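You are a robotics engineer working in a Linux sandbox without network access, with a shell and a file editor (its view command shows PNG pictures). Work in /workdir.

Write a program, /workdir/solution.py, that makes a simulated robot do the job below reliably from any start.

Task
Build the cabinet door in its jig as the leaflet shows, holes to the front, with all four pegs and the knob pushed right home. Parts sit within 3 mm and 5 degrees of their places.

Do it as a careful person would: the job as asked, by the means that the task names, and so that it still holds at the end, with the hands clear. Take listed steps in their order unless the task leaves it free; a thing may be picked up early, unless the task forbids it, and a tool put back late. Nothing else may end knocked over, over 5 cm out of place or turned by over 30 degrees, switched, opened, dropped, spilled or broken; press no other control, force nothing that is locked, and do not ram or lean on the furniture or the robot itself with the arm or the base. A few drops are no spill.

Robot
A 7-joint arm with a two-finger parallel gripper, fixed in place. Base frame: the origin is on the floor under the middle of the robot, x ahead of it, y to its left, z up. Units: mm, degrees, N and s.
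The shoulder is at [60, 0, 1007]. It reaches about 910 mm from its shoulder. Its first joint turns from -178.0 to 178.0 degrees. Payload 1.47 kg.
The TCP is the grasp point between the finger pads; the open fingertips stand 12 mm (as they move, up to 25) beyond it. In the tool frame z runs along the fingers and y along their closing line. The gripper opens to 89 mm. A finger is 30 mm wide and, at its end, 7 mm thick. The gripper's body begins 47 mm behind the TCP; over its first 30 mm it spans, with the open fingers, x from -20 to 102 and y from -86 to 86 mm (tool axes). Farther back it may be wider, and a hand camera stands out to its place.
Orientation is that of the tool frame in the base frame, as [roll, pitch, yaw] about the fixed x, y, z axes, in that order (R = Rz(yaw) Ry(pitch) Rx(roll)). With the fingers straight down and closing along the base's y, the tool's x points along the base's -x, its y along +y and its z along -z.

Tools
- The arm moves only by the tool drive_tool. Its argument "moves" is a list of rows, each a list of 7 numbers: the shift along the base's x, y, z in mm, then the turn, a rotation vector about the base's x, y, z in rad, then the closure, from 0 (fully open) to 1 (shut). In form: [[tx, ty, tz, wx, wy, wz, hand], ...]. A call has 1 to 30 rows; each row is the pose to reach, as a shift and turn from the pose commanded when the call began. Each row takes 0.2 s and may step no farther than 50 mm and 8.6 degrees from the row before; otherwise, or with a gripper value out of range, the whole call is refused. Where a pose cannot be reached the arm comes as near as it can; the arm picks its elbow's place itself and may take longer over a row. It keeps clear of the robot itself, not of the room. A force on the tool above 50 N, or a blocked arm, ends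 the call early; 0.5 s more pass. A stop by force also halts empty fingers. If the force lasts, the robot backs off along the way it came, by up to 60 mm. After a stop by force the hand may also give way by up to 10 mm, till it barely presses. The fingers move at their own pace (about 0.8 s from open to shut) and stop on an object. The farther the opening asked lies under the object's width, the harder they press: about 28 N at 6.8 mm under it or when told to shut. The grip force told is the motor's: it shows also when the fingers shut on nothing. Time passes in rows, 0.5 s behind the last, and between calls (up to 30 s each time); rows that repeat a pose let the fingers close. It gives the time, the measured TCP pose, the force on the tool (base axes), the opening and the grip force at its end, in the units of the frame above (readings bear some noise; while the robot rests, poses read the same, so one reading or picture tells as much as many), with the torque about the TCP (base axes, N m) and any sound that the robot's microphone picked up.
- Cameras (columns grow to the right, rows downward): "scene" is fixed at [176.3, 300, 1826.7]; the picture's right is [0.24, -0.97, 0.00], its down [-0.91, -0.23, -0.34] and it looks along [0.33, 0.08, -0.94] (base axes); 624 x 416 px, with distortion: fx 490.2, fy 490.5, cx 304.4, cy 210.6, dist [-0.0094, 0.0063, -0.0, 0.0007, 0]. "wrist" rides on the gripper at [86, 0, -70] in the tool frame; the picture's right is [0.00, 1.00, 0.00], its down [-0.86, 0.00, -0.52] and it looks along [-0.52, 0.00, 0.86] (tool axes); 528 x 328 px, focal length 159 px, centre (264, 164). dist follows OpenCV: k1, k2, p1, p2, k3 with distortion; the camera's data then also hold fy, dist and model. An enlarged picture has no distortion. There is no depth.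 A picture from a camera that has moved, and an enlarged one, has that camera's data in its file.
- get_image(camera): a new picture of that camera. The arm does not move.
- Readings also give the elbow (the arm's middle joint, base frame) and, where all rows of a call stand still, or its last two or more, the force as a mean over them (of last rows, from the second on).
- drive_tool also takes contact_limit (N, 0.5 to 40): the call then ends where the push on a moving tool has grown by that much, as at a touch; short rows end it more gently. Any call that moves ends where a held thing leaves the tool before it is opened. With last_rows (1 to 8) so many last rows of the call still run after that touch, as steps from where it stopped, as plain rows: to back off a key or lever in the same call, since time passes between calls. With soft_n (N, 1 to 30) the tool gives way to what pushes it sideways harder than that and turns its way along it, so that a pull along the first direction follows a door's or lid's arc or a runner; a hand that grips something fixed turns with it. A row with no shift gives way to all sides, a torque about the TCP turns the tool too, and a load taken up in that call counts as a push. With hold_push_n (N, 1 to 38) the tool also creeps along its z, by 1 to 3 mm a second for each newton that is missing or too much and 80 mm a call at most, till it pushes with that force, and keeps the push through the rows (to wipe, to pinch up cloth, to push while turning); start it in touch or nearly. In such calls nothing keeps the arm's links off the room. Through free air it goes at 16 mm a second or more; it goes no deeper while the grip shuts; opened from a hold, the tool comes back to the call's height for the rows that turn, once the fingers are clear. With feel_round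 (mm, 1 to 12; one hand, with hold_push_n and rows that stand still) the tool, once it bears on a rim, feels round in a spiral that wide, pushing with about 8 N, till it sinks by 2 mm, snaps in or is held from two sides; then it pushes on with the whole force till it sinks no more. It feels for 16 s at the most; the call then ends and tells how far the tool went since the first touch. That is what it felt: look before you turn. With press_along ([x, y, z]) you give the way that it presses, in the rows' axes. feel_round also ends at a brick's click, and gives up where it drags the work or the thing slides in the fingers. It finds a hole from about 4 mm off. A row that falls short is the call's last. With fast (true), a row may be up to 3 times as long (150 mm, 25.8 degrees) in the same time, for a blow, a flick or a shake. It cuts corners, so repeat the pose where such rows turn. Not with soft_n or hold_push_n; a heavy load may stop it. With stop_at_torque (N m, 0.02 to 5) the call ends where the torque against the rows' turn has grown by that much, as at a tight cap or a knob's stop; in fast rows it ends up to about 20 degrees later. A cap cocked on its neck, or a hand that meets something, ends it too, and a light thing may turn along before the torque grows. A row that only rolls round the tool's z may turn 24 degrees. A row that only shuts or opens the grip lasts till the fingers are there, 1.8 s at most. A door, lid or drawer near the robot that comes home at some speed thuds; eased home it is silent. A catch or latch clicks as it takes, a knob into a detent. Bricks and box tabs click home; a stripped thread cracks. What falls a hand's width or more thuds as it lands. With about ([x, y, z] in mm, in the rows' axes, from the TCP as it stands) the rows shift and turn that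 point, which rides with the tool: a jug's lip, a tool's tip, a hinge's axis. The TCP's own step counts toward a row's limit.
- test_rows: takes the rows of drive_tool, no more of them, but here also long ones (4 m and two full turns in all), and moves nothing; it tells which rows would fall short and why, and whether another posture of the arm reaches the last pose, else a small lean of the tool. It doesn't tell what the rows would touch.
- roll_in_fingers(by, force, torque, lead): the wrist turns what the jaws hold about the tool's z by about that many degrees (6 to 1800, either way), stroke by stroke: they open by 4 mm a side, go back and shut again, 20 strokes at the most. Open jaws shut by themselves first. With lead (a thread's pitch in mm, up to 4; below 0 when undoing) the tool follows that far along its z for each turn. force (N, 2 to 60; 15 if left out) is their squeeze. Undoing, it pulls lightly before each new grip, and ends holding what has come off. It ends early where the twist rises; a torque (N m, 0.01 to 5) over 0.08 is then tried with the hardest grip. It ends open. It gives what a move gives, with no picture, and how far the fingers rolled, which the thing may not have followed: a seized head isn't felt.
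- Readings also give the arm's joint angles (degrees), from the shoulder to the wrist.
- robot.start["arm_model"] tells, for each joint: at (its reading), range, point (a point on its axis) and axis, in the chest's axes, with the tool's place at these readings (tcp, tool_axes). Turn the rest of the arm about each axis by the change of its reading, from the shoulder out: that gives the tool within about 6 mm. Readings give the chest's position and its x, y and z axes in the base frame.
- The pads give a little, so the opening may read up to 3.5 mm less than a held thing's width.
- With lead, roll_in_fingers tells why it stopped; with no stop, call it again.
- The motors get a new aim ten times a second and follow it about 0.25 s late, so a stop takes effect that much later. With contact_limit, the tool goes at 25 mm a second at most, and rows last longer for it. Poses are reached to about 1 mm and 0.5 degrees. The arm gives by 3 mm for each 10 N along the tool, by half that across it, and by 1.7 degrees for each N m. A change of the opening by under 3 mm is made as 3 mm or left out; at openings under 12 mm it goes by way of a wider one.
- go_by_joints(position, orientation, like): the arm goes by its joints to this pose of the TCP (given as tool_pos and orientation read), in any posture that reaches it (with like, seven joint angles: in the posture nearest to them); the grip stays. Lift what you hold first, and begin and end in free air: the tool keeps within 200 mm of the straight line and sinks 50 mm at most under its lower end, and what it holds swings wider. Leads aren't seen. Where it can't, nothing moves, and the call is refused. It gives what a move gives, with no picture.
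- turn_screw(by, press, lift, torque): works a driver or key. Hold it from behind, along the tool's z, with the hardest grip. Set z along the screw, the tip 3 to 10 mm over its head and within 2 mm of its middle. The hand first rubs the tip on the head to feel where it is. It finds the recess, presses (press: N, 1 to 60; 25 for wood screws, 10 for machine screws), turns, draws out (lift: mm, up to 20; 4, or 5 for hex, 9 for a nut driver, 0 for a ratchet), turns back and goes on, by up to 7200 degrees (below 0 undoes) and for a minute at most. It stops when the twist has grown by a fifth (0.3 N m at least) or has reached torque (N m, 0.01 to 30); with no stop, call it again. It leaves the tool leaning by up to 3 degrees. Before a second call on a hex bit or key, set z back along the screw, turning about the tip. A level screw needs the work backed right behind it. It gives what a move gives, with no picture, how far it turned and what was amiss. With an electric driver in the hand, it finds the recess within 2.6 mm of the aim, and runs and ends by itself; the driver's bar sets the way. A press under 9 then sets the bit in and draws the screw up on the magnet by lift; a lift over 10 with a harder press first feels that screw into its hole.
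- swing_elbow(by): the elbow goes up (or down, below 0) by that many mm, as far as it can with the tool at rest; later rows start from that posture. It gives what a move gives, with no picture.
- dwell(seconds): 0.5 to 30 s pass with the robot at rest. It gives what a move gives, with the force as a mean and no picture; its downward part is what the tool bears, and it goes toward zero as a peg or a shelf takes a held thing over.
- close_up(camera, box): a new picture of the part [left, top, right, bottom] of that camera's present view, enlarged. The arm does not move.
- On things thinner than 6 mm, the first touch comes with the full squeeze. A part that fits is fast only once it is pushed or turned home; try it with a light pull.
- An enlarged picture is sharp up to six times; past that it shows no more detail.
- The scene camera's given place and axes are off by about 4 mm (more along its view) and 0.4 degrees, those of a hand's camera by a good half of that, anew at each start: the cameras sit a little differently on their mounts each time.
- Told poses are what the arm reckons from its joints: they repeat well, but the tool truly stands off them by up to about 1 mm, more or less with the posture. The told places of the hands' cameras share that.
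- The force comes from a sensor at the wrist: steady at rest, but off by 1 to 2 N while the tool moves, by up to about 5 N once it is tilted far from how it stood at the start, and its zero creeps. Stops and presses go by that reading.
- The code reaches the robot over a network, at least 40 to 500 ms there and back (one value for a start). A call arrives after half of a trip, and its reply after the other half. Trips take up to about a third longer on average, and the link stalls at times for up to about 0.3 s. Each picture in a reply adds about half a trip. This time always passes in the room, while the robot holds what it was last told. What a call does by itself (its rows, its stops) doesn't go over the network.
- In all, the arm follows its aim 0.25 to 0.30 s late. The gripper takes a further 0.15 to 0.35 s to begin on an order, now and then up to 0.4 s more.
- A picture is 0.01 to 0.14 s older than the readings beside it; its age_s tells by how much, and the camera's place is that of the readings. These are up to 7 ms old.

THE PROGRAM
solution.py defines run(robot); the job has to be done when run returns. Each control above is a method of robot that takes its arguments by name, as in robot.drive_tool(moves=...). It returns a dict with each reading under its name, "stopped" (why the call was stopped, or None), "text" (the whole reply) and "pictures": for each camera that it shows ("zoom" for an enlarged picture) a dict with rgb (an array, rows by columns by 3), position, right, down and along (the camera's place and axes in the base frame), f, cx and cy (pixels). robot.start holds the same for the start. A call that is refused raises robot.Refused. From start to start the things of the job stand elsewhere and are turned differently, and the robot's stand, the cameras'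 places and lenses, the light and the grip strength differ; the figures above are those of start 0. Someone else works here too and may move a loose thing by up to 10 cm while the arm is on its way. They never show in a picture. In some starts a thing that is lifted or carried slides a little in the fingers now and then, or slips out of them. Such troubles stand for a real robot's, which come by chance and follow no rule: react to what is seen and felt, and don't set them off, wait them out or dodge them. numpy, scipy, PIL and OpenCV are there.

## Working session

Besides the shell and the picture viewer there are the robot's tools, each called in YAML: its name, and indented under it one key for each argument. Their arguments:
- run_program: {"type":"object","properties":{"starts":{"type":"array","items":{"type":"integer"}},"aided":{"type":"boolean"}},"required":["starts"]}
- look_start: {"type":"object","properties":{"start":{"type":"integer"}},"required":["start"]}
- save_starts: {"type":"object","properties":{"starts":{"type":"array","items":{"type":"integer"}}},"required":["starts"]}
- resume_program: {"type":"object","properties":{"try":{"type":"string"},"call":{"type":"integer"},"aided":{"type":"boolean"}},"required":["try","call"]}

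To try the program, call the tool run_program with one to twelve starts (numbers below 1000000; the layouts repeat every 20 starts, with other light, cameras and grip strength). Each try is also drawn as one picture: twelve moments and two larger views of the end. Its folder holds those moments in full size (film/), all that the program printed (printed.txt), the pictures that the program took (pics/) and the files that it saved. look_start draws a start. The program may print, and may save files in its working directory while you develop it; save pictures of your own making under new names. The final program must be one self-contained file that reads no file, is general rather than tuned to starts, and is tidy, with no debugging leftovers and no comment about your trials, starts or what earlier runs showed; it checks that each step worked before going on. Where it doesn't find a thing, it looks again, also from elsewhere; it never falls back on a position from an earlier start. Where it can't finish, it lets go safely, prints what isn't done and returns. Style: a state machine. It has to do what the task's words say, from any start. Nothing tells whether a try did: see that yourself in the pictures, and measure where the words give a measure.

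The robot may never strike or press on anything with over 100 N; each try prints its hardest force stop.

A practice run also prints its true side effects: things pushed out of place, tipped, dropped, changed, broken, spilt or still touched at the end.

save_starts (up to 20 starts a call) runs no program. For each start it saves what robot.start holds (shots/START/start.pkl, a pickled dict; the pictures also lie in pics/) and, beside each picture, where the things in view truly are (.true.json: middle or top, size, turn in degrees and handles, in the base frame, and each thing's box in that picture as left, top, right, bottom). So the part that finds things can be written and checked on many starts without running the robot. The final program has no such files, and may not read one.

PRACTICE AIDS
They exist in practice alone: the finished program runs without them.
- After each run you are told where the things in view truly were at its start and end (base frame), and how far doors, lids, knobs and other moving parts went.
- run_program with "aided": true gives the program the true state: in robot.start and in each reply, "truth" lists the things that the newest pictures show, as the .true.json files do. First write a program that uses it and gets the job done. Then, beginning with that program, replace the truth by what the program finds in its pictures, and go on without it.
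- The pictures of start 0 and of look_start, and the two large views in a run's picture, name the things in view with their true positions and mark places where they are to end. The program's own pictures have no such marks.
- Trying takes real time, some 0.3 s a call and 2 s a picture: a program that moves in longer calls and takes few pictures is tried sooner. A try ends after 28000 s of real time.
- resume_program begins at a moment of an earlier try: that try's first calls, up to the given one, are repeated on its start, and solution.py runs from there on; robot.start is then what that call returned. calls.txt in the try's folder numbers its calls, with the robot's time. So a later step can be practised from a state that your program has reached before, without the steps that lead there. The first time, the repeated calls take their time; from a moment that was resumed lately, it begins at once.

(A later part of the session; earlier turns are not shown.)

```bash
cd /workdir && cat src/70_build.py
```

```text
# ---------------------------------------------------------------------------
# The job, as a state machine: each state returns the next one
# ---------------------------------------------------------------------------

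# The hand's poses on the jig for measuring it; and for looking over the bench, with the x of each picture's middle.
CLOSE_STATIONS = [shift(120, -50, 170) @ downward(180, -25), shift(0, -20, 150) @ downward(180),
                  shift(-60, 0, 170) @ downward(-90)]
TOURS = [[(shift(40, -120, 310) @ downward(180, -25), (60, -230, 350)),
          (shift(0, 20, 320) @ downward(180), (-150, 150)),
          (shift(-120, -230, 255) @ downward(-50, 20), (-230, 60)),
          (shift(300, -230, 255) @ downward(50, 20), (0, 320))],
         [(shift(-330, -60, 280) @ downward(90), (-330, -100)),
          (shift(-100, 60, 320) @ downward(-120), (-200, 100)),
          (shift(200, 40, 320) @ downward(150), (100, 400)),
          (shift(60, -150, 290) @ downward(90), (-60, 200)),
          (shift(440, -130, 270) @ downward(120), (250, 500))]]


class Builder:
    ROUNDS = 20     # how often one step may be taken up anew
    SEARCHES = 5    # how often the bench is searched for one step

    def __init__(self, robot):
        self.arm = Arm(robot)
        self.eyes = Eyes(robot, self.arm)
        self.steps = leaflet()
        self.bench = self.step = self.planner = self.plan = None
        self.rounds = self.searches = 0

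    def run(self):
        state = self.find_jig
        while state:
            try:
                state = state()
            except Trouble as trouble:
                print(f'{state.__name__}: {trouble}')
                self.rounds += 1
                state = self.recover if self.rounds < self.ROUNDS else self.give_up

    # -- Finding things --

    def find_jig(self):
        """Look for the jig where the scene camera looks, then beside that."""
        scene, self.bench = self.eyes.whole['scene'].pose, None
        bearing = heading(scene[:3, 3] + scene[:3, 2] * (BENCH_TOP - scene[2, 3]) / scene[2, 2])
        aside = (0, -40, 40, -80, 80)[self.rounds % 5]
        area = patch(turn(Z, bearing + aside - 90) @ shift(0, 560, BENCH_TOP), span(1100), span(700))
        self.arm.travel(area.pose @ shift(0, -20, 330) @ downward(180, -20), [Thing(area.shape, shift(z=270) @ area.pose)])
        view = self.eyes.look('wrist', apply(area.pose, box_corners(span(1100), span(700), [0])))
        view.learn_grey()
        if not (jig := find_level([view], JIG, area, [])):
            raise Trouble('the jig was not found')
        jig.pose = shift(*jig.place[:2], BENCH_TOP) @ turn(Z, heading(jig.pose[:3, 0]))
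        self.bench = Bench(jig, self.steps)
        return self.calibrate

    def calibrate(self):
        """Measure the jig, and with it how the wrist camera sits."""
        jig, views = self.bench.jig, []
        for station in CLOSE_STATIONS:
            self.stand_at(station)
            views += [self.look_over('wrist', span(170, x), [-40, 45], [0, 80]) for x in (-85, 85)]
        doubts = {jig: doubt([3, 3, 0], [0, 0, 0.6]), views[0].mount: doubt([2, 2, 3], 0.3)}
        if measure(views, [jig], [], doubts, 10).support < 0.4:
            raise Trouble('the jig could not be measured')
        self.bench = Bench(jig, self.steps)
        return self.choose

    def look_around(self):
        """Look over the bench from several sides, and from others if that was in vain."""
        bench, views = self.bench, []
        for station, middles in TOURS[self.searches % len(TOURS)]:
            self.stand_at(shift(self.searches // 2 * 70) @ station)
            self.arm.set_gap(FULL_GAP)
            here = [self.look_over('wrist', span(360, x), [-215, 100]) for x in middles]
            if not views and not self.searches:
                here[0].learn_grey()
            mount = copy.copy(here[0].mount)    # the arm errs a little, in each posture in its own way
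            for view in here:
                view.mount = mount
            views += here
        self.searches += 1
        if not bench.find_fixtures(views):
            raise Trouble('the racks were not found')
        above = [self.look_over('scene', span(360, x), [-215, 100]) for x in (-170, 150)]
        above[0].learn_grey()
        measure(above, bench.things(), bench.things(), {above[0].mount: doubt([3, 3, 6], 0.35)}, 22)
        bench.take_stock(views + above)
        return self.choose

    # -- One step of the leaflet --

    def choose(self):
        step = next((step for step in self.steps if not step.part), None)
        if not step:
            return self.inspect
        if step is not self.step:
            self.step, self.rounds, self.searches = step, 0, 0
        self.rounds += 1
        self.planner, self.plan = Planner(self.arm, self.bench, step), None
        if self.rounds >= self.ROUNDS:
            return self.give_up
        if self.bench.stock(step.kind):
            return self.approach
        return self.look_around if self.searches < self.SEARCHES else self.give_up

    def approach(self):
        """Hover before a part and make sure of where it lies."""
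        self.plan = self.planner.plan()
        for _ in range(4):
            part = self.plan.part
            self.go(self.plan.hover)
            if not self.bench.confirm([self.eyes.look('wrist', part.corners, 12)], part):
                return self.look_around
            self.plan = self.planner.plan()
            distance, angle = apart(self.arm.aim, self.plan.hover)
            if self.plan.part is part and distance < 25 and angle < 16:
                return self.grasp
        raise Trouble(f'the {self.step.name} could not be measured')

    def grasp(self):
        arm, plan = self.arm, self.plan
        arm.set_gap(plan.gap)
        arm.drive(plan.hover)
        touched = not arm.drive(plan.pick, limit=8)
        if touched and apart(arm.aim, plan.pick)[0] > 4:
            raise Trouble('the fingers met something')
        if not touched and hand_at(shift(z=-3) @ plan.pick, plan.gap).clearance(self.bench.obstacles(plan.part), 0) < 0:
            touched = not arm.drive(shift(z=-6) @ plan.pick, pace=1, limit=4)   # feel for what the part lies on
            if not touched:
                arm.drive(plan.pick)
        if touched:
            arm.drive(shift(z=0.7 + fingertip(plan.grip.width) - fingertip(plan.gap)) @ arm.aim)
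        arm.set_gap(0)
        if not -3.8 < arm.gap - plan.grip.width < 2.5:
            raise Trouble(f'the fingers did not close on the {self.step.name} as they should')
        arm.held, arm.in_hand = plan.part, inv(arm.aim) @ plan.start
        if not arm.drive(shift(z=35) @ arm.aim, limit=38):
            arm.held = None
            raise Trouble(f'the {self.step.name} does not come up')
        return self.carry

    def carry(self):
        """Bring the part before its berth, and see how it has kept its place in the fingers."""
        self.go(self.plan.berth.porch @ inv(self.arm.in_hand))
        self.sight_held()
        return self.fit

    def fit(self):
        arm, berth = self.arm, self.plan.berth
        across = np.cross(berth.way, X)
        for attempt, offset in enumerate([0 * X, 1.5 * across, -1.5 * across, 1.5 * X, -1.5 * X]):
            self.align()
            offset = shift(*(berth.host.pose[:3, :3] @ offset))
            before = offset @ berth.pose(berth.mouth + STAND_OFF) @ inv(arm.in_hand)
            arm.drive(before, limit=6)
            if self.push(offset, 14 + 2 * attempt):
                return self.release
            back = (arm.aim - before)[:3, 3] @ berth.inward + 10
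            arm.drive(shift(*(-back * berth.inward)) @ arm.aim, limit=25)
            arm.rest()
            self.sight_held()
        raise Trouble(f'the {self.step.name} does not go in')

    def release(self):
        arm, part, berth = self.arm, self.plan.part, self.plan.berth
        gap = self.planner.opening(part, berth.pose(3), Grip(inv(arm.in_hand), arm.gap))
        arm.held = None
        arm.set_gap(gap or arm.gap + 8)
        part.pose = berth.pose()
        arm.drive(arm.aim @ shift(z=-HOVER), 15)
        if berth.final:
            return self.check
        self.bench.let_settle(part)
        return self.choose

    def check(self):
        """See that the part is right home, and press it if it is not."""
        part, berth = self.plan.part, self.plan.berth
        for force, tolerance in ((22, 0.7), (32, 1.3), (None, 2.5)):
            if not self.sight_seated():
                self.bench.loose.remove(part)
                raise Trouble(f'the {self.step.name} is not in its place')
            silent = part.shape is KNOB and force and not self.arm.snapped
            if berth.proud(part) < (tolerance if part.shape is PEG else 2.2) and not silent:
                self.bench.loose.remove(part)
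                self.step.part, part.pose = part, self.bench.jig.pose @ self.step.seat
                return self.choose
            if force:
                self.press(force)
        if self.step.kind.plug:
            return self.give_up
        raise Trouble(f'the {self.step.name} does not go right home')

    # -- The ends --

    def inspect(self):
        self.stand_at(shift(0, -140, 200) @ downward(0, 25))
        self.eyes.look('wrist', np.vstack([part.corners for part in self.bench.door]), 15)
        return None

    def recover(self):
        """Get clear after a trouble, and go on from what is then seen."""
        arm, plan = self.arm, self.plan
        if not self.step:
            return self.find_jig
        if arm.held and arm.gap < 2.5:
            arm.held = None
            if plan.berth.final and plan.berth.holds(plan.part):
                self.back_off()
                return self.check
        elif plan:
            plan.grip.cost += 5
        self.back_off()
        if arm.held and plan.berth.final and (plan := self.planner.plan_set_down()):
            self.plan, arm.in_hand = plan, inv(plan.grip.pose)
            return self.carry
        if arm.held:
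            self.let_go()
        return self.look_around

    def give_up(self):
        print('Not done:', ', '.join(step.name for step in self.steps if not step.part))
        if self.step:
            with contextlib.suppress(Trouble):
                self.back_off()
                if self.arm.held:
                    self.let_go()
                self.stand_at(TOURS[0][0][0])

    # -- Means --

    def go(self, pose):
        self.arm.travel(pose, self.bench.obstacles(but=self.arm.held))

    def stand_at(self, station):
        """Go to a pose on the jig, or as near to it as the arm reaches with ease and the things leave room."""
        pose = self.bench.jig.pose @ station
        for _ in range(12):
            if hand_at(pose, FULL_GAP).clearance(self.bench.obstacles(), 20) < 20:
                pose = shift(z=20) @ pose
            elif not any(strain < 45 for strain, _ in self.arm.kinematics.postures(pose)):
                pose = shift(*(25 * np.sign(450 - np.linalg.norm(pose[:2, 3])) * unit(pose[:2, 3]))) @ pose
            else:
                break
        self.go(pose)

    def look_over(self, camera, x, y, z=(0,)):
        return self.eyes.look(camera, apply(self.bench.jig.pose, box_corners(x, y, z)))

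    def back_off(self):
        """Draw the hand back from what it touches, with what it holds."""
        arm = self.arm
        if not arm.held and arm.closure == 1:
            arm.set_gap(arm.gap + 13)
        if arm.clearance(arm.aim, self.bench.obstacles(but=arm.held), arm.ROOM) < arm.ROOM:
            way = arm.aim[:3, 2]
            if arm.held:
                berth = self.plan.berth
                way = berth.inward if berth.holds(arm.held, 2 * STAND_OFF) else -Z
            arm.drive(shift(*(-50 * way)) @ arm.aim, limit=25)

    def let_go(self):
        """Lower the part in the hand onto a free place of the bench, however it sits in the fingers."""
        arm, bench, part = self.arm, self.bench, self.arm.held
        berth = self.planner.spare_places(part, turned_like(inv(bench.jig.pose) @ part.pose))[0][1]
        self.go(berth.pose(50) @ inv(arm.in_hand))
        arm.drive(berth.pose(-20) @ inv(arm.in_hand), limit=5)
        arm.held = None
        bench.let_settle(part)
        self.back_off()

    def sight(self, part, sure, unsure, strays):
        """Measure a part together with the host of its berth; return the share of its edges that was found.

        It is sought where it should be, with little and with much doubt, and then from some stray poses."""
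        bench, berth, expected = self.bench, self.plan.berth, part.pose
        depths = apply(inv(berth.host.pose), part.corners) @ berth.way
        views = [self.eyes.look('scene', part.corners, 35), self.eyes.look('wrist', part.corners, 20)]
        if np.ptp(depths) > 100:
            views.append(self.eyes.look('wrist', part.corners[depths > depths.max() - 10], 30))
        scene, things = views[0], [thing for thing in bench.things(but=part)
                                   if thing not in bench.door and thing.shape is not berth.host.shape] + [berth.host]

        def attempt(pose, spread, reach):
            part.pose, berth.host.pose, scene.mount = pose, berth.nominal, copy.copy(self.eyes.mounts['scene'])
            doubts = {part: spread, berth.host: doubt([0.9, 0.5, 0.6], [0.6, 0.05, 0.1], shift(z=60)),
                      scene.mount: doubt(1.2, 0.1, inv(scene.pose) @ pose)}
            return measure(views, [part, berth.host], [part, *things], doubts, reach).share, part.pose, berth.host.pose

        far = 10 + part.shape.radius / 15
        results = [attempt(expected, sure, 5), attempt(expected, unsure, far)]
        odds = np.array([1.08 * results[0][0], results[1][0]])
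        if odds.max() < 0.66:
            swarm = Swarm(views, part.shape, things)
            results += [attempt(pose, unsure / 2, far / 2) for pose in strays(swarm)]
            shares, poses, _ = map(np.array, zip(*results))
            odds = np.r_[odds, 0.88 * shares[2:]] * (0.3 + swarm.colour(poses, swarm.inner)[0])
        share, part.pose, berth.host.pose = results[odds.argmax()]
        return share

    def sight_held(self):
        """Measure the part in the hand, which may have slid or swung in the fingers; tell how far it did."""
        arm, part = self.arm, self.arm.held
        expected, pads = part.pose, inv(arm.in_hand) @ shift(z=15)

        def strays(swarm):
            steps = CHANCE.normal(size=(2, 3000, 3)) * min(14, part.shape.radius / 4)
            slid = expected @ pads @ nudges(steps[0] * (X + Z), steps[1] * Y) @ inv(pads)
            return swarm.climb(slid, False, arm.pose[:3, 1])[:4]

        unsure = doubt([4, 0.5, 4], [0.3, 3, 0.3], pads)
        if self.sight(part, doubt(0.35, 0.25, pads), unsure, strays) < 0.36:
            part.pose = expected
            raise Trouble(f'the {self.step.name} is not seen in the fingers')
        arm.in_hand = inv(arm.pose) @ part.pose
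        return np.abs(part.corners - apply(expected, part.shape.corners)).max()

    def sight_seated(self):
        """Measure the part that has been put into its berth; tell whether it is there."""
        part, berth = self.plan.part, self.plan.berth
        along, mouth = np.abs(berth.way), shift(*(part.shape.high * berth.way / 2))
        unsure = doubt(0.5 + 4 * along, min(3, 50 / part.shape.radius) * (1.1 - along), mouth)
        share = self.sight(part, doubt(0.4 + 1.5 * along, 0.3), unsure, lambda _: [berth.pose(out) for out in (0, 6, 12)])
        return share > (0.48 if part.shape is PEG else 0.3)

    def align(self):
        arm, berth = self.arm, self.plan.berth
        for _ in range(3):
            grip, left = Grip(inv(arm.in_hand), arm.gap), arm.aim
            if berth.final and self.planner.placing_cost(arm.held, grip, berth, short=5) == np.inf:
                raise Trouble(f'the {self.step.name} has slid too far in the fingers')
            arrived = arm.drive(berth.pose(berth.mouth + STAND_OFF) @ inv(arm.in_hand), limit=6)
            if not arrived:
                arm.drive(left, limit=15)
            arm.rest()
            if self.sight_held() < 1.2 and arrived:
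                break

    def push(self, offset, force):
        """Push the part in the hand into its berth; tell whether it went in."""
        arm, part, berth = self.arm, self.plan.part, self.plan.berth
        idle = arm.force
        arm.drive(offset @ berth.pose(-3 if berth.mouth else -0.5) @ inv(arm.in_hand), limit=6)
        if berth.final and self.step.kind.plug:
            give = DOOR_GIVE * (berth.seat[2, 3] - 70)
            if berth.proud(part) + give > berth.mouth - 6:
                arm.shove(berth.inward, force - 4, berth.proud(part) + give, idle)
            if berth.proud(part) + 0.8 * give > berth.mouth - 4:
                return False
            arm.shove(berth.inward, 19, berth.proud(part) + give + 3, idle)
            return True
        if berth.proud(part) > 2 and berth.mouth:
            arm.shove(berth.inward, force, berth.proud(part) + 3, idle)
        if berth.proud(part) > 2.5:
            self.sight_held()
        return berth.proud(part) < (2.5 if berth.mouth else 5)

    def press(self, force):
        """Press a part home with the shut fingers."""
        arm, part, berth = self.arm, self.plan.part, self.plan.berth
        head = self.step.kind.head.pose
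        tip = apply(head, [-15 * self.step.kind.plug, 0, fingertip(0)])
        before = shift(*(apply(part.pose, tip) - apply(berth.pose(), tip) - 8 * berth.inward)) @ berth.pose() @ head
        arm.set_gap(0)
        self.go(before @ shift(z=-HOVER))
        idle = arm.force
        arm.drive(before, limit=6)
        arm.shove(berth.inward, force, berth.proud(part) + 28, idle)
        arm.drive(before, 5)
        arm.drive(before @ shift(z=-HOVER), 15)
        arm.set_gap(30)


def run(robot):
    Builder(robot).run()
```

```bash
cd /workdir && cat src/10_geom.py src/20_solids.py src/25_kit.py
```

```text
import contextlib
import copy
import functools
import itertools
from dataclasses import dataclass

import cv2
import numpy as np
from scipy import linalg, ndimage
from scipy.spatial import ConvexHull
from scipy.spatial.transform import Rotation


# ---------------------------------------------------------------------------
# Poses: 4 x 4 matrices, in mm; angles in degrees
# ---------------------------------------------------------------------------

X, Y, Z = np.eye(3)


def shift(x=0.0, y=0.0, z=0.0):
    pose = np.eye(4)
    pose[:3, 3] = x, y, z
    return pose


def turn(axis, degrees):
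    return nudge([0, 0, 0, *(np.asarray(axis) * degrees)])


def nudge(six):
    """The pose of a shift (first three) and a rotation vector (last three)."""
    pose = shift(*six[:3])
    pose[:3, :3] = cv2.Rodrigues(np.radians(np.array(six[3:], float)))[0]
    return pose


def six_of(pose):
    return np.r_[pose[:3, 3], Rotation.from_matrix(pose[:3, :3]).as_rotvec(degrees=True)]


def inv(pose):
    back = np.eye(4)
    back[:3, :3] = pose[:3, :3].T
    back[:3, 3] = -pose[:3, :3].T @ pose[:3, 3]
    return back


def turned_like(pose):
    return shift(*-pose[:3, 3]) @ pose


def apply(pose, points):
    return np.asarray(points) @ pose[:3, :3].T + pose[:3, 3]


def frame(x, y, z, origin):
    pose = shift(*origin)
    pose[:3, :3] = Rotation.from_matrix(np.column_stack([x, y, z])).as_matrix()
    return pose


def unit(vector):
    return vector / np.maximum(np.linalg.norm(vector, axis=-1, keepdims=True), 1e-9)


def heading(vector):
    return np.degrees(np.arctan2(vector[1], vector[0]))


def apart(a, b):
    """How far two poses are from each other, in mm and in degrees."""
    six = six_of(inv(a) @ b)
    return np.linalg.norm(six[:3]), np.linalg.norm(six[3:])


# ---------------------------------------------------------------------------
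# Shapes: convex solids, and the edges that a camera sees of them
# ---------------------------------------------------------------------------

class Solid:
    """The convex hull of some corners."""

    def __init__(self, corners):
        hull = ConvexHull(corners)
        self.planes = np.unique(hull.equations.round(5), axis=0)
        edges, sides = [], []
        for face, others in enumerate(hull.neighbors):
            for k, other in enumerate(others):
                normals = hull.equations[[face, other], :3]
                if face < other and normals[0] @ normals[1] < 0.9999:
                    edges.append(hull.points[np.delete(hull.simplices[face], k)])
                    sides.append(normals)
        self.edges, self.sides = np.array(edges), np.array(sides)

    def distance(self, points):
        """About how far points lie outside; below zero inside."""
        return (points @ self.planes[:, :3].T + self.planes[:, 3]).max(axis=-1)

    def entry(self, eye, points):
        """The share of the way from an eye to each point that lies before the solid; 1 if it is not in the way."""
        at_eye = self.planes[:, :3] @ eye + self.planes[:, 3] + 0.08
        at_end = points @ self.planes[:, :3].T + self.planes[:, 3] + 0.08
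        crossing = at_eye / (at_eye - at_end + 1e-12)
        enter = np.where(at_eye > 0, np.where(at_end > 0, 2.0, crossing), 0.0).max(axis=1)
        leave = np.where((at_eye <= 0) & (at_end > 0), crossing, 1.0).min(axis=1)
        return np.where((enter > 0) & (enter < leave), enter, 1.0)


def box_corners(x, y, z):
    return np.array(list(itertools.product(x, y, z)), float)


def box(x, y, z):
    return Solid(box_corners(x, y, z))


def span(size, middle=0.0):
    return np.array([middle - size / 2, middle + size / 2])


def bevelled(x, y, z, inset, rise):
    """A box that is bevelled round its face at z[1]."""
    narrower = np.array([inset, -inset])
    brim = z[1] - np.sign(z[1] - z[0]) * rise
    return Solid(np.vstack([box_corners(x, y, [z[0], brim]),
                            box_corners(x + narrower, y + narrower, [z[1]])]))


def loop(points):
    return np.stack([points, np.roll(points, -1, axis=0)], axis=1)


def rectangle(x, y, z):
    return loop(box_corners(x, y, z)[[0, 1, 3, 2]])


def ring(radius, y, count=24):
    angles = np.arange(count) * 2 * np.pi / count
    return np.column_stack([radius * np.cos(angles), np.full(count, y), radius * np.sin(angles)])


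def spread_along(edges, counts):
    """So many points on each edge, and the edge's direction at each."""
    edge = np.repeat(np.arange(len(edges)), counts)
    share = (np.arange(len(edge)) - (np.cumsum(counts) - counts)[edge] + 0.5) / counts[edge]
    runs = edges[edge, 1] - edges[edge, 0]
    return edges[edge, 0] + share[:, None] * runs, unit(runs)


class Shape:
    """Solids, lines on their faces such as the rims of holes, and pockets in which other things may sit."""

    def __init__(self, solids, lines=(), wood=None, pockets=()):
        self.solids, self.lines, self.wood, self.pockets = solids, lines, wood, pockets
        self.edges = np.concatenate([solid.edges for solid in solids] + list(lines))
        self.sides = np.concatenate([solid.sides for solid in solids] + [0 * line for line in lines])
        self.crease = np.sum(self.sides[:, 0] * self.sides[:, 1], axis=1) < 0.94
        self.lengths = np.linalg.norm(self.edges[:, 1] - self.edges[:, 0], axis=1)
        self.corners = np.unique(self.edges.reshape(-1, 3), axis=0)
        self.low, self.high = self.corners.min(axis=0), self.corners.max(axis=0)
        self.radius = np.linalg.norm(self.corners, axis=1).max()
        self.levers = np.radians(np.linalg.norm((self.high - self.low) * (1 - np.eye(3)), axis=1) / 2)  # mm a degree
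        counts = (self.lengths / max(4, self.radius / 50)).astype(int)
        self.skin = np.vstack([self.corners, spread_along(self.edges, counts)[0],
                               *(solid.edges.mean(axis=(0, 1)) for solid in solids if not pockets)])

    def marks(self, spacing, eye):
        """Points on the edges that face an eye, and the edges' directions there."""
        facing = np.einsum('esk,ek->es', self.sides, eye - self.edges[:, 0]) >= 0
        shown = np.where(self.crease, facing.any(axis=1), facing[:, 0] != facing[:, 1])
        counts = np.maximum(1, np.round((self.lengths[shown] / spacing) ** 0.8))
        return spread_along(self.edges[shown], counts.astype(int))

    def distance(self, points, enough):
        """About how far the nearest of some points lies outside, up to `enough`."""
        near = points[np.all((points > self.low - enough) & (points < self.high + enough), axis=1)]
        if not len(near):
            return enough
        distances = np.min([solid.distance(near) for solid in self.solids], axis=0)
        for pocket in self.pockets:
            distances = np.maximum(distances, -pocket.distance(near).clip(0))
        return min(enough, distances.min())


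class Thing:
    """A shape at a pose."""

    def __init__(self, shape, pose):
        self.shape, self.pose = shape, pose

    @property
    def place(self):
        return self.pose[:3, 3]

    @property
    def corners(self):
        return apply(self.pose, self.shape.corners)

    def entry(self, eye, points):
        back = inv(self.pose)
        eye, points = apply(back, eye), apply(back, points)
        near = np.linalg.norm(np.cross(unit(points - eye), eye), axis=1) < self.shape.radius + 5
        shares = np.ones(len(points))
        if near.any():
            shares[near] = np.min([solid.entry(eye, points[near]) for solid in self.shape.solids], axis=0)
        return shares

    def clearance(self, others, enough):
        """About how far the nearest of other things is, up to `enough`; below zero if they overlap."""
        for other in others:
            distance = np.linalg.norm(other.place - self.place)
            if enough > -3 and distance < self.shape.radius + other.shape.radius + enough:
                relative = inv(self.pose) @ other.pose
                enough = self.shape.distance(apply(relative, other.shape.skin), enough)
                enough = other.shape.distance(apply(inv(relative), self.shape.skin), enough)
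        return enough


def joined(things, pose):
    """Several things as one, with its origin at a pose."""
    members = [(inv(pose) @ thing.pose, thing.shape) for thing in things]
    solids = [Solid(apply(at, solid.edges.reshape(-1, 3))) for at, shape in members for solid in shape.solids]
    return Thing(Shape(solids, [apply(at, line) for at, shape in members for line in shape.lines]), pose)


# ---------------------------------------------------------------------------
# The kit. Each part has the axes of the finished door: x to the right,
# y from the front to the back, z up. Fixtures have their origin on the bench.
# ---------------------------------------------------------------------------

BENCH_TOP = 740.0
RAIL_X = 127.5          # end rails and peg holes, from the middle of a stile
PANEL_X = RAIL_X / 2
HOLE_Z = 7.5            # peg holes, from the middle of a stile toward its groove
KNOB_HOLE = np.array([70.0, 0.0, 4.5])
FACE = -9.5             # the door's front
DOOR_GIVE = 0.09        # how far the door leans back under a push, for each mm over the lower pegs
SIDES = (-1, 1)

# Kinds of wood: the ranges of their warmth and redness over those of the grey bench.
PLYWOOD = np.array([[24, 80], [-3, 20]])
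PALE_WOOD = np.array([[14, 40], [2, 9.5]])
PANEL_WOOD = np.array([[21, 48], [5, 12]])
DARK_WOOD = np.array([[21, 75], [9, 24]])


def jig_shape():
    solids = [box(span(330), [-40, 45], [0, 40])]
    for side in SIDES:
        solids += [bevelled(span(40, 60 * side), span(18, -19), [40, 64], 2, 3),
                   bevelled(span(40, 60 * side), span(30, 25), [40, 80], 2, 3),
                   bevelled(span(14, 158 * side), span(40), [40, 56], 2, 3)]
    return Shape(solids, wood=PLYWOOD)


def stile_shape(groove_side, more_lines=()):
    holes = [rectangle(span(8.7, RAIL_X * side), [FACE], span(8.7, HOLE_Z * groove_side)) for side in SIDES]
    groove = rectangle(span(283), span(7), [22.5 * groove_side])
    return Shape([box(span(300), span(19), span(45))], [groove, *holes, *more_lines], PALE_WOOD,
                 [box(span(283), span(7), span(40, 12 * groove_side))])


def rail_shape(groove_sides, holed):
    tenons = [bevelled(span(27), span(6), [55 * end, 83 * end], 1.5, 3) for end in SIDES]
    lines = []
    for side in groove_sides:
        lines.append(rectangle([22.5 * side], span(7), span(110))[::2])
        lines += [rectangle([22.5 * side, 14.5 * side], span(7), [55 * end])[1:] for end in SIDES]
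    if holed:
        lines += [rectangle(span(9.3), [3 * side], span(9.3, 70 * end)) for side in SIDES for end in SIDES]
    return Shape([box(span(45), span(19), span(110)), *tenons], lines, PALE_WOOD)


def turned(*profile):
    return Solid(np.vstack([ring(radius, y) for radius, y in profile]))


JIG = jig_shape()
RAIL_RACK = Shape([box(span(80), span(220), [0, 34])], [], PLYWOOD,
                  [box(span(29), span(8, y), [5, 40]) for y in (-80, 0, 80)])
PANEL_RACK = Shape([box(span(120), span(120), [0, 26])], [], PLYWOOD,
                   [box(span(99), span(8, y), [5, 40]) for y in (-35, 35)])
TRAY = Shape([box(span(210), span(40), [0, 8]), box([-105, 45], span(16), [8, 22]), box([60, 105], span(40), [8, 24])],
             [loop(ring(5, 24, 12)[:, [0, 2, 1]] + 82.5 * X)], PLYWOOD, [box(span(10, 82.5), span(10), [10, 30])])
HINGE_STILE = stile_shape(1)
KNOB_STILE = stile_shape(-1, [loop(ring(4.6, FACE, 12) + KNOB_HOLE)])
END_RAIL = rail_shape([1], holed=True)
MIDDLE_RAIL = rail_shape(SIDES, holed=False)
PANEL = Shape([Solid(np.vstack([box_corners(span(96.4), span(6), span(119)),
                                box_corners(span(93.4), span(3), span(125))]))], wood=PANEL_WOOD)
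PEG = Shape([Solid(np.vstack([box_corners(span(8), span(30), span(8)),
                              box_corners(span(5.3), span(34), span(5.3))]))], wood=DARK_WOOD)
KNOB = Shape([turned((8.2, -20.5), (14, -16.5), (14, -7.5), (7.3, -3.5)), turned((7.3, -3.5), (7.3, 4.5)),
              turned((7.3, 4.5), (9, 8.5)), turned((4.25, 8.5), (4.25, 19.3), (3.2, 20.5))],
             wood=DARK_WOOD)

# The holes and grooves that tell a part's sides apart: (middle, outward direction, direction across).
HOLLOWS = {
    HINGE_STILE: [([x, FACE, HOLE_Z], -Y, X) for x in (-RAIL_X, RAIL_X)]
    + [([x, 0, 22.5], Z, Y) for x in (-RAIL_X, 0, RAIL_X)],
    KNOB_STILE: [([x, FACE, -HOLE_Z], -Y, X) for x in (-RAIL_X, RAIL_X)] + [(KNOB_HOLE + FACE * Y, -Y, X)]
    + [([x, 0, -22.5], -Z, Y) for x in (-RAIL_X, 0, RAIL_X)],
    END_RAIL: [([22.5, 0, z], X, Y) for z in (-30, 0, 30)]}
```

```bash
cd /workdir && cat src/30_fit.py src/32_spot.py
```

```text
# ---------------------------------------------------------------------------
# Measuring: fitting shapes to the edges in pictures
# ---------------------------------------------------------------------------

def doubt(mm, degrees, pivot=np.eye(4)):
    """The doubt about a pose: standard deviations along and about the axes of a pivot on it."""
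    axes, lever = pivot[:3, :3], np.cross(pivot[:3, 3], pivot[:3, :3].T).T
    return np.block([[axes * mm, np.radians(lever * degrees)], [0 * axes, axes * degrees]])


class Mount:
    """What is learnt about a camera: how it sits off its told pose, and the tint that it gives to grey."""

    def __init__(self):
        self.pose, self.grey = np.eye(4), np.zeros(2)


class View:
    """A picture with its camera and the robot's parts that stood in the way."""

    def __init__(self, picture, mount, robot_parts=()):
        self.rgb = np.asarray(picture['rgb'])
        self.image = 100 * np.log(cv2.GaussianBlur(self.rgb.astype(np.float32), (0, 0), 0.7) + 25)
        self.told = frame(picture['right'], picture['down'], picture['along'], picture['position'])
        self.mount, self.robot_parts = mount, list(robot_parts)
        self.focal = np.array([picture['f'], picture.get('fy', picture['f'])])
        self.centre = np.array([picture['cx'], picture['cy']])
        self.size = np.array(self.rgb.shape[1::-1])
        slope = np.linalg.norm(np.gradient(cv2.blur(self.image, (1, 7))[::4], axis=1), axis=2)
        self.grain = max(0.4, float(np.median(slope)))

    @property
    def pose(self):
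        return self.told @ self.mount.pose

    def tints(self):
        """The warmth and the redness of each pixel."""
        smooth = cv2.GaussianBlur(self.rgb.astype(np.float32), (0, 0), 1.2)
        return 100 * np.log(smooth + 5) @ np.float32([[1, 1.2], [0, -2], [-1, 0.8]])

    def learn_grey(self):
        """Take the cooler half of the picture for the bench."""
        tints = self.tints.reshape(-1, 2)
        self.mount.grey = np.median(tints[tints[:, 0] < np.median(tints[:, 0])], axis=0)

    def likeness(self, wood):
        """How much each pixel looks like a kind of wood, from 0 to 1."""
        tints = self.tints - self.mount.grey
        beyond = np.abs(tints - tints.clip(*wood.T)) / [6, 2.5]
        return (1 - beyond.max(axis=2)).clip(0, 1).astype(np.float32)

    def project(self, points):
        """Pixels (counted from the picture's corner) and depths of points."""
        local = apply(inv(self.pose), points)
        depth = np.maximum(local[..., 2], 1e-3)
        return local[..., :2] / depth[..., None] * self.focal + self.centre, depth

    def shows(self, points, things, border=6):
        pixels, depth = self.project(points)
        seen = (depth > 15) & np.all((pixels > border) & (pixels < self.size - border), axis=1)
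        for thing in list(things) + self.robot_parts:
            if seen.any():
                seen[seen] = thing.entry(self.pose[:3, 3], points[seen]) == 1
        return seen

    def read(self, image, pixels):
        """An image's values at these pixels; zero outside it."""
        count = pixels.size // 2
        grid = np.resize((pixels - 0.5).clip(-1e4, 1e4).astype(np.float32), (count // 1000 + 1, 1000, 2))
        values = cv2.remap(image, grid, None, cv2.INTER_LINEAR).reshape(-1, *image.shape[2:])
        return values[:count].reshape(pixels.shape[:-1] + image.shape[2:])


class Trace:
    """The edges that a view shows within `reach` mm across each visible edge of a thing."""

    PEAKS = 6

    def __init__(self, view, thing, things, reach):
        self.view, self.thing = view, thing
        eye = apply(inv(thing.pose), view.pose[:3, 3])
        spacing = np.clip(5 * np.linalg.norm(eye) / view.focal[0], thing.shape.radius / 100, 8)
        marks, ways = thing.shape.marks(spacing, eye)
        seen = view.shows(apply(thing.pose, marks), [thing] + [t for t in things if t is not thing])
        self.marks, ways = marks[seen], ways[seen]
        self.count = len(self.marks)
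        if not self.count:
            return
        self.pixels, depth = view.project(apply(thing.pose, self.marks))
        along = unit(view.project(apply(thing.pose, self.marks + 0.1 * ways))[0] - self.pixels)
        self.across = along[:, ::-1] * [1, -1]
        self.scale = view.focal[0] / depth                   # pixels a mm
        self.blur = np.hypot(0.45, 0.1 * self.scale)         # pixels by which a true edge may be off
        self._find_peaks(along, np.clip(reach * self.scale, 3, 110))

    def _find_peaks(self, along, reach):
        steps = np.arange(-int(reach.max()) - 3, int(reach.max()) + 4)
        lines = self.pixels[:, None] + steps[:, None] * self.across[:, None]
        profile = np.mean([self.view.read(self.view.image, lines + k * along[:, None])
                           for k in (-3, -1.5, 0, 1.5, 3)], axis=0)
        slope = np.linalg.norm(np.gradient(profile, axis=1), axis=2)
        usable = (np.abs(steps) <= reach[:, None]) & np.all((lines > 4) & (lines < self.view.size - 4), axis=2)
        peaks = slope * (slope == ndimage.maximum_filter1d(slope, 5, axis=1)) * usable
        best = np.argsort(-peaks, axis=1)[:, :self.PEAKS]
        rows = np.arange(self.count)[:, None]
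        left, top, right = (slope[rows, (best + k).clip(0, len(steps) - 1)] for k in (-1, 0, 1))
        self.offsets = steps[best] + np.clip(0.5 * (right - left) / (2 * top - left - right + 1e-6), -0.5, 0.5)
        contrast = peaks[rows, best] / self.view.grain
        self.strengths = np.clip(np.log(contrast / 2 + 1e-6) / 2, 0, 1) ** 0.7

    def misses(self):
        """How far each edge found lies from where the present poses put it, in pixels."""
        pixels = self.view.project(apply(self.thing.pose, self.marks))[0]
        return self.offsets - np.sum((pixels - self.pixels) * self.across, axis=1)[:, None]

    def slopes(self, unknown):
        """How the edges move in the picture as a thing or a mount is nudged."""
        relative = inv(self.view.pose) @ self.thing.pose
        local = apply(relative, self.marks)
        pull = np.column_stack([self.across, -np.sum(self.across * local[:, :2], axis=1) / local[:, 2]])
        pull *= self.scale[:, None]
        if unknown is self.view.mount:
            return -np.hstack([pull, np.radians(np.cross(local, pull))])
        pull = pull @ relative[:3, :3]
        return np.hstack([pull, np.radians(np.cross(self.marks, pull))]) * (unknown is self.thing)


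class Fit:
    """The edges of some things in some views, as a linear problem in the unknown poses.

    `doubts` gives the doubt about each unknown."""

    def __init__(self, views, traced, things, doubts, reach):
        self.doubts, self.support, self.share = doubts, 0.0, 0.0
        traces = [Trace(view, thing, things, reach) for view in views for thing in traced]
        traces = [trace for trace in traces if trace.count]
        self.count = sum(trace.count for trace in traces)
        if not self.count:
            return
        self.misses = np.vstack([trace.misses() for trace in traces])
        self.strengths = np.vstack([trace.strengths for trace in traces])
        self.scale = np.concatenate([trace.scale for trace in traces])
        self.blur = np.concatenate([trace.blur for trace in traces])
        self.foremost = np.concatenate([np.full(trace.count, trace.thing is traced[0]) for trace in traces])
        self.slopes = np.vstack([np.hstack([trace.slopes(unknown) @ spread
                                            for unknown, spread in doubts.items()]) for trace in traces])

    def _match(self, guesses, slack):
        """For each guess and mark: the weight and the miss of the edge that suits it best."""
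        width = np.hypot(self.blur, slack * self.scale)
        moved = guesses @ self.slopes.T
        weights = self.strengths * np.exp(-0.25 * ((self.misses - moved[..., None]) / width[:, None]) ** 2)
        return weights.max(axis=2), self.misses[np.arange(self.count), weights.argmax(axis=2)], width

    def settle(self, guesses, slacks, prior):
        """Draw each guess to the edges near it; return the best one."""
        for slack in slacks:
            weights, misses, width = self._match(guesses, slack)
            weighted = (self.slopes * (0.25 * weights / width ** 2)[..., None]).transpose(0, 2, 1)
            normal = weighted @ self.slopes + np.eye(len(prior))
            guesses = np.linalg.solve(normal, weighted @ misses[..., None] + prior[:, None])[..., 0]
        weights = self._match(guesses, 0)[0]
        best = np.argmax(weights.sum(axis=1) - 0.5 * np.sum((guesses - prior) ** 2, axis=1))
        told = self.slopes / self.blur[:, None]
        least = linalg.eigvalsh(told.T * weights[best] @ told + 0.5 * np.eye(len(prior)),
                                told.T @ told + np.eye(len(prior)))[0]
        self.support = (2 * weights[best].mean() + least) / 3
        self.share = weights[best] @ self.foremost / (self.foremost.sum() + 1)
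        self.covariance = np.linalg.inv(normal[best])
        return guesses[best]

    def search(self, slack):
        """The best of many guesses from all over the range of doubt."""
        guesses = np.random.default_rng(0).normal(size=(600, self.slopes.shape[1]))
        guesses[0] = 0
        scores = np.concatenate([self._match(some, slack)[0].sum(axis=1) for some in np.split(guesses, 20)])
        chosen = guesses[np.r_[0, np.argsort(-scores)[:14]]]
        return self.settle(chosen, slack * np.array([1.5, 1, 1, 0.7, 0.5, 0.35, 0.2, 0.1, 0, 0]), guesses[0])

    def adopt(self, guess):
        for (unknown, spread), six in zip(self.doubts.items(), guess.reshape(-1, 6)):
            unknown.pose = unknown.pose @ nudge(spread @ six)


def measure(views, traced, things, doubts, reach):
    """Move the unknowns till the traced things fit the views; `things` may hide them.

    Returns the last fit, whose `support` is the share of the edges that were found."""
    done = np.zeros(6 * len(doubts))
    for stage, width in enumerate([reach, min(reach, 2.5), 1.0]):
        fit = Fit(views, traced, things, doubts, width)
        if fit.count < 8:
            break
        if stage == 0:
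            guess = fit.search(reach / 8)
        else:
            guess = fit.settle(0 * done[None], width * np.array([0.2, 0.1, 0.05, 0, 0]), -done)
        fit.adopt(guess)
        done += guess
    return fit


# ---------------------------------------------------------------------------
# Searching: where a shape lies, by a swarm of guesses that climb to what the views show
# ---------------------------------------------------------------------------

BEARINGS = 12
LEEWAYS = (4, 2, 1)     # pixels by which an edge may be missed, from the first guesses to the last
CHANCE = np.random.default_rng(0)


def patch(pose, x, y):
    """A level area on which things may lie."""
    return Thing(Shape([box(x, y, [-300, 0])]), pose)


def resting(shape, pose):
    """The pose raised or lowered till the shape lies on the plane z = 0."""
    return shift(z=-apply(pose, shape.corners)[:, 2].min()) @ pose


def nudges(shifts, turns):
    poses = np.tile(np.eye(4), (len(turns), 1, 1))
    poses[:, :3, 3], poses[:, :3, :3] = shifts, Rotation.from_rotvec(turns, degrees=True).as_matrix()
    return poses


@functools.lru_cache(maxsize=48)
def edge_maps(view, leeway):
    """For each of some bearings: how clear an edge of that bearing runs within `leeway` pixels."""
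    slopes = np.stack(np.gradient(view.image, axis=(1, 0)), axis=-1)
    xx, xy, yy = (cv2.GaussianBlur(np.sum(slopes[..., a] * slopes[..., b], axis=2), (0, 0), 0.8)
                  for a, b in ((0, 0), (0, 1), (1, 1)))
    contrast = np.sqrt(np.hypot(xx - yy, 2 * xy)) / view.grain
    clear = np.clip(np.log(contrast / 2.5 + 1e-6) / 1.5, 0, 1) * (contrast >= 1.1 * cv2.blur(contrast, (5, 5)))
    twice = np.arctan2(-2 * xy, yy - xx)
    disc = cv2.getStructuringElement(cv2.MORPH_ELLIPSE, (2 * leeway + 1,) * 2)
    maps = [clear * np.cos(twice - 2 * np.pi * k / BEARINGS).clip(0) ** 4 for k in range(BEARINGS)]
    return np.float16([cv2.GaussianBlur(cv2.dilate(one, disc), (0, 0), 0.9 * leeway) for one in maps])


class Evidence:
    """A view, made ready to be asked about many points at once."""

    def __init__(self, view, wood, things):
        self.view, self.likeness = view, view.likeness(wood)
        cells = np.stack(np.meshgrid(*(np.arange(1.5, size + 2, 3) for size in view.size)), axis=-1)
        rays = np.dstack([(cells - view.centre) / view.focal, np.ones(cells.shape[:2])]).reshape(-1, 3)
        ends = apply(view.pose, 2000 * rays)
        depths = 2000 * np.min([thing.entry(view.pose[:3, 3], ends) for thing in things + view.robot_parts], axis=0)
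        depths = np.kron(depths.reshape(cells.shape[:2]), np.ones((3, 3)))
        self.depths = np.pad(depths[3:view.size[1] - 3, 3:view.size[0] - 3], 3)

    def locate(self, points):
        """The cells of points (x, y, z first, in the camera's axes), and whether no known thing hides them."""
        depths = np.maximum(points[2], 1)
        cells = tuple((points[k] / depths * self.view.focal[k] + self.view.centre[k])
                      .clip(0, self.view.size[k] - 1).astype(int) for k in (1, 0))
        return cells, depths < self.depths[cells]


class Swarm:
    """Looks for a shape in some views, among known things."""

    def __init__(self, views, shape, things):
        self.views, self.shape, self.things = views, shape, things
        self.evidence = [Evidence(view, shape.wood, things) for view in views]
        odds = np.cumsum(shape.lengths ** 0.6 * np.minimum(1, 8 * shape.lengths / shape.radius) * shape.crease)
        edge = np.searchsorted(odds, np.linspace(0.005, 0.995, 80) * odds[-1])
        self.marks, self.ways = spread_along(shape.edges, np.bincount(edge, minlength=len(odds)))
        self.sides = shape.sides[edge]
        inner = (self.marks - 2.5 * unit(self.sides.sum(axis=1)))[self.sides.any(axis=(1, 2))]
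        self.inner = np.vstack([inner[::2], inner[1::6] / 2])

    def colour(self, poses, points):
        """For each pose: how well the points suit the wood, and the share of them that is in sight."""
        like = seen = 0
        for evidence in self.evidence:
            cells, shown = evidence.locate(self._local(evidence, poses, points, 1))
            like, seen = like + evidence.likeness[cells] * shown, seen + shown
        unseen = 0.02 * len(points) * (len(self.views) - 0.9)
        return np.array([(like.sum(axis=1) / (seen.sum(axis=1) + unseen)) ** 2, np.mean(seen > 0, axis=1)])

    def outline(self, poses, leeway):
        """For each pose: the share of the shape's edges that are found."""
        found = seen = 0
        for evidence in self.evidence:
            eyes = np.einsum('nij,ni->nj', poses[:, :3, :3], evidence.view.pose[:3, 3] - poses[:, :3, 3])
            facing = [eyes @ side.T >= np.sum(side * self.marks, axis=1) for side in self.sides.transpose(1, 0, 2)]
            points, ways = (self._local(evidence, poses, *some) for some in ((self.marks, 1), (self.ways, 0)))
            cells, shown = evidence.locate(points * (1 - 3 / np.maximum(points[2], 5)))
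            shown &= facing[0] | facing[1]
            runs = ways[:2] * points[2] - points[:2] * ways[2]
            bearings = np.round(np.arctan2(runs[1], runs[0]) * BEARINGS / np.pi).astype(int) % BEARINGS
            found += np.sum(edge_maps(evidence.view, leeway)[(bearings, *cells)] * shown, axis=1, dtype=float)
            seen += shown.sum(axis=1)
        return found / (seen + 3 * len(self.evidence))

    @staticmethod
    def _local(evidence, poses, points, weight):
        relative = np.float32(inv(evidence.view.pose) @ poses)[:, :3].transpose(1, 0, 2)
        return relative @ np.float32(np.column_stack([points, np.full(len(points), weight)]).T)

    def rate(self, poses, leeway):
        return self.colour(poses, self.inner).prod(axis=0) * (0.05 * leeway + self.outline(poses, leeway))

    def scatter(self, rests, area, height=0.0):
        """Guesses on an area in these rests; with a height, also guesses above it and in any attitude."""
        count = 30000
        rests = np.array([resting(self.shape, rest) for rest in rests])
        which = CHANCE.integers(len(rests), size=10 * count)
        places = CHANCE.uniform(area.shape.low, area.shape.high, (len(which), 3))
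        places[:, 2] = rests[which, 2, 3] + CHANCE.exponential(height, len(which)) * (CHANCE.random(len(which)) < 0.7)
        places = apply(area.pose, places)
        odds = self.colour(nudges(places, 0 * places), np.zeros((1, 3)))[0] ** 3 + 1e-9
        chosen = CHANCE.choice(len(places), count, p=odds / odds.sum())
        tumbles = CHANCE.normal(size=(count, 3)) * CHANCE.choice([0, 20, 90], (count, 1)) * bool(height)
        yaws = nudges(-rests[which[chosen], :3, 3], np.outer(CHANCE.uniform(0, 360, count), Z))
        return nudges(places[chosen], tumbles) @ yaws @ rests[which[chosen]]

    def _distinct(self, poses, scores, count, distance):
        """The best poses that put the shape's corners so far apart."""
        moments = np.einsum('nij,j,nkj->nik', poses[:, :3, :3], self.shape.high - self.shape.low, poses[:, :3, :3])
        middle = (self.shape.corners.mean(axis=0) + self.inner.mean(axis=0)) / 2
        traits = np.hstack([poses[:, :3, 3] + poses[:, :3, :3] @ middle, moments.reshape(-1, 9) / 3])
        kept, order = [], np.argsort(-scores)
        while len(order) and len(kept) < count:
            kept.append(order[0])
            order = order[np.linalg.norm(traits[order] - traits[order[0]], axis=1) > distance]
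        return poses[kept]

    def climb(self, poses, free, normal=Z):
        """The best poses near these guesses, the best first; unless `free`, they move only in a plane."""
        poses = poses[np.argsort(-self.colour(poses, self.inner).prod(axis=0))[:3000]]
        scores = self.rate(poses, LEEWAYS[0])
        for leeway, count in zip(LEEWAYS, (80, 36, 16)):
            stride = leeway * np.sqrt(self.shape.radius) / 7
            poses = self._distinct(poses, scores, count, 3 + 1.5 * stride)
            for _ in range(14):
                steps = stride * CHANCE.normal(size=(len(poses), 12, 6)) * CHANCE.random((len(poses), 12, 6)) ** 2
                steps[:, 0] = 0
                steps[..., 3:] /= self.shape.levers
                steps = np.einsum('nij,nksj->nksi', poses[:, :3, :3], steps.reshape(len(poses), 12, 2, 3))
                bound = steps[:, 8 * free:]
                bound[:] = bound * [[1], [0]] - bound @ np.outer(normal, normal)
                brood = np.repeat(poses, 12, axis=0)
                moves = nudges(*steps.reshape(-1, 2, 3).transpose(1, 0, 2))
                brood[:, :3, :3], brood[:, :3, 3] = moves[:, :3, :3] @ brood[:, :3, :3], (brood + moves)[:, :3, 3]
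                scores = self.rate(brood, leeway).reshape(-1, 12)
                poses, scores = brood[12 * np.arange(len(poses)) + scores.argmax(axis=1)], scores.max(axis=1)
        return list(self._distinct(poses, scores, 10, 5))

    def examine(self, pose, level):
        """Measure the shape near a pose, at which it may be known to lie level; return (rating, thing)."""
        thing = Thing(self.shape, pose)
        unsure = doubt(2, 2 / self.shape.levers)
        if level:
            unsure = doubt([2.5, 2.5, 0.7], np.array([50, 50, 200]) / self.shape.radius, inv(turned_like(pose)))
        support = measure(self.views, [thing], self.things, {thing: unsure}, 5).support
        overlap = thing.clearance(self.things, 0)
        sunk = min(Thing(self.shape, shift(z=-drop) @ thing.pose).clearance(self.things, 0) for drop in (6, 12))
        borne = overlap > -3 and sunk < overlap - 0.5
        return borne * support * self.colour(thing.pose[None], self.inner)[0, 0], thing
```

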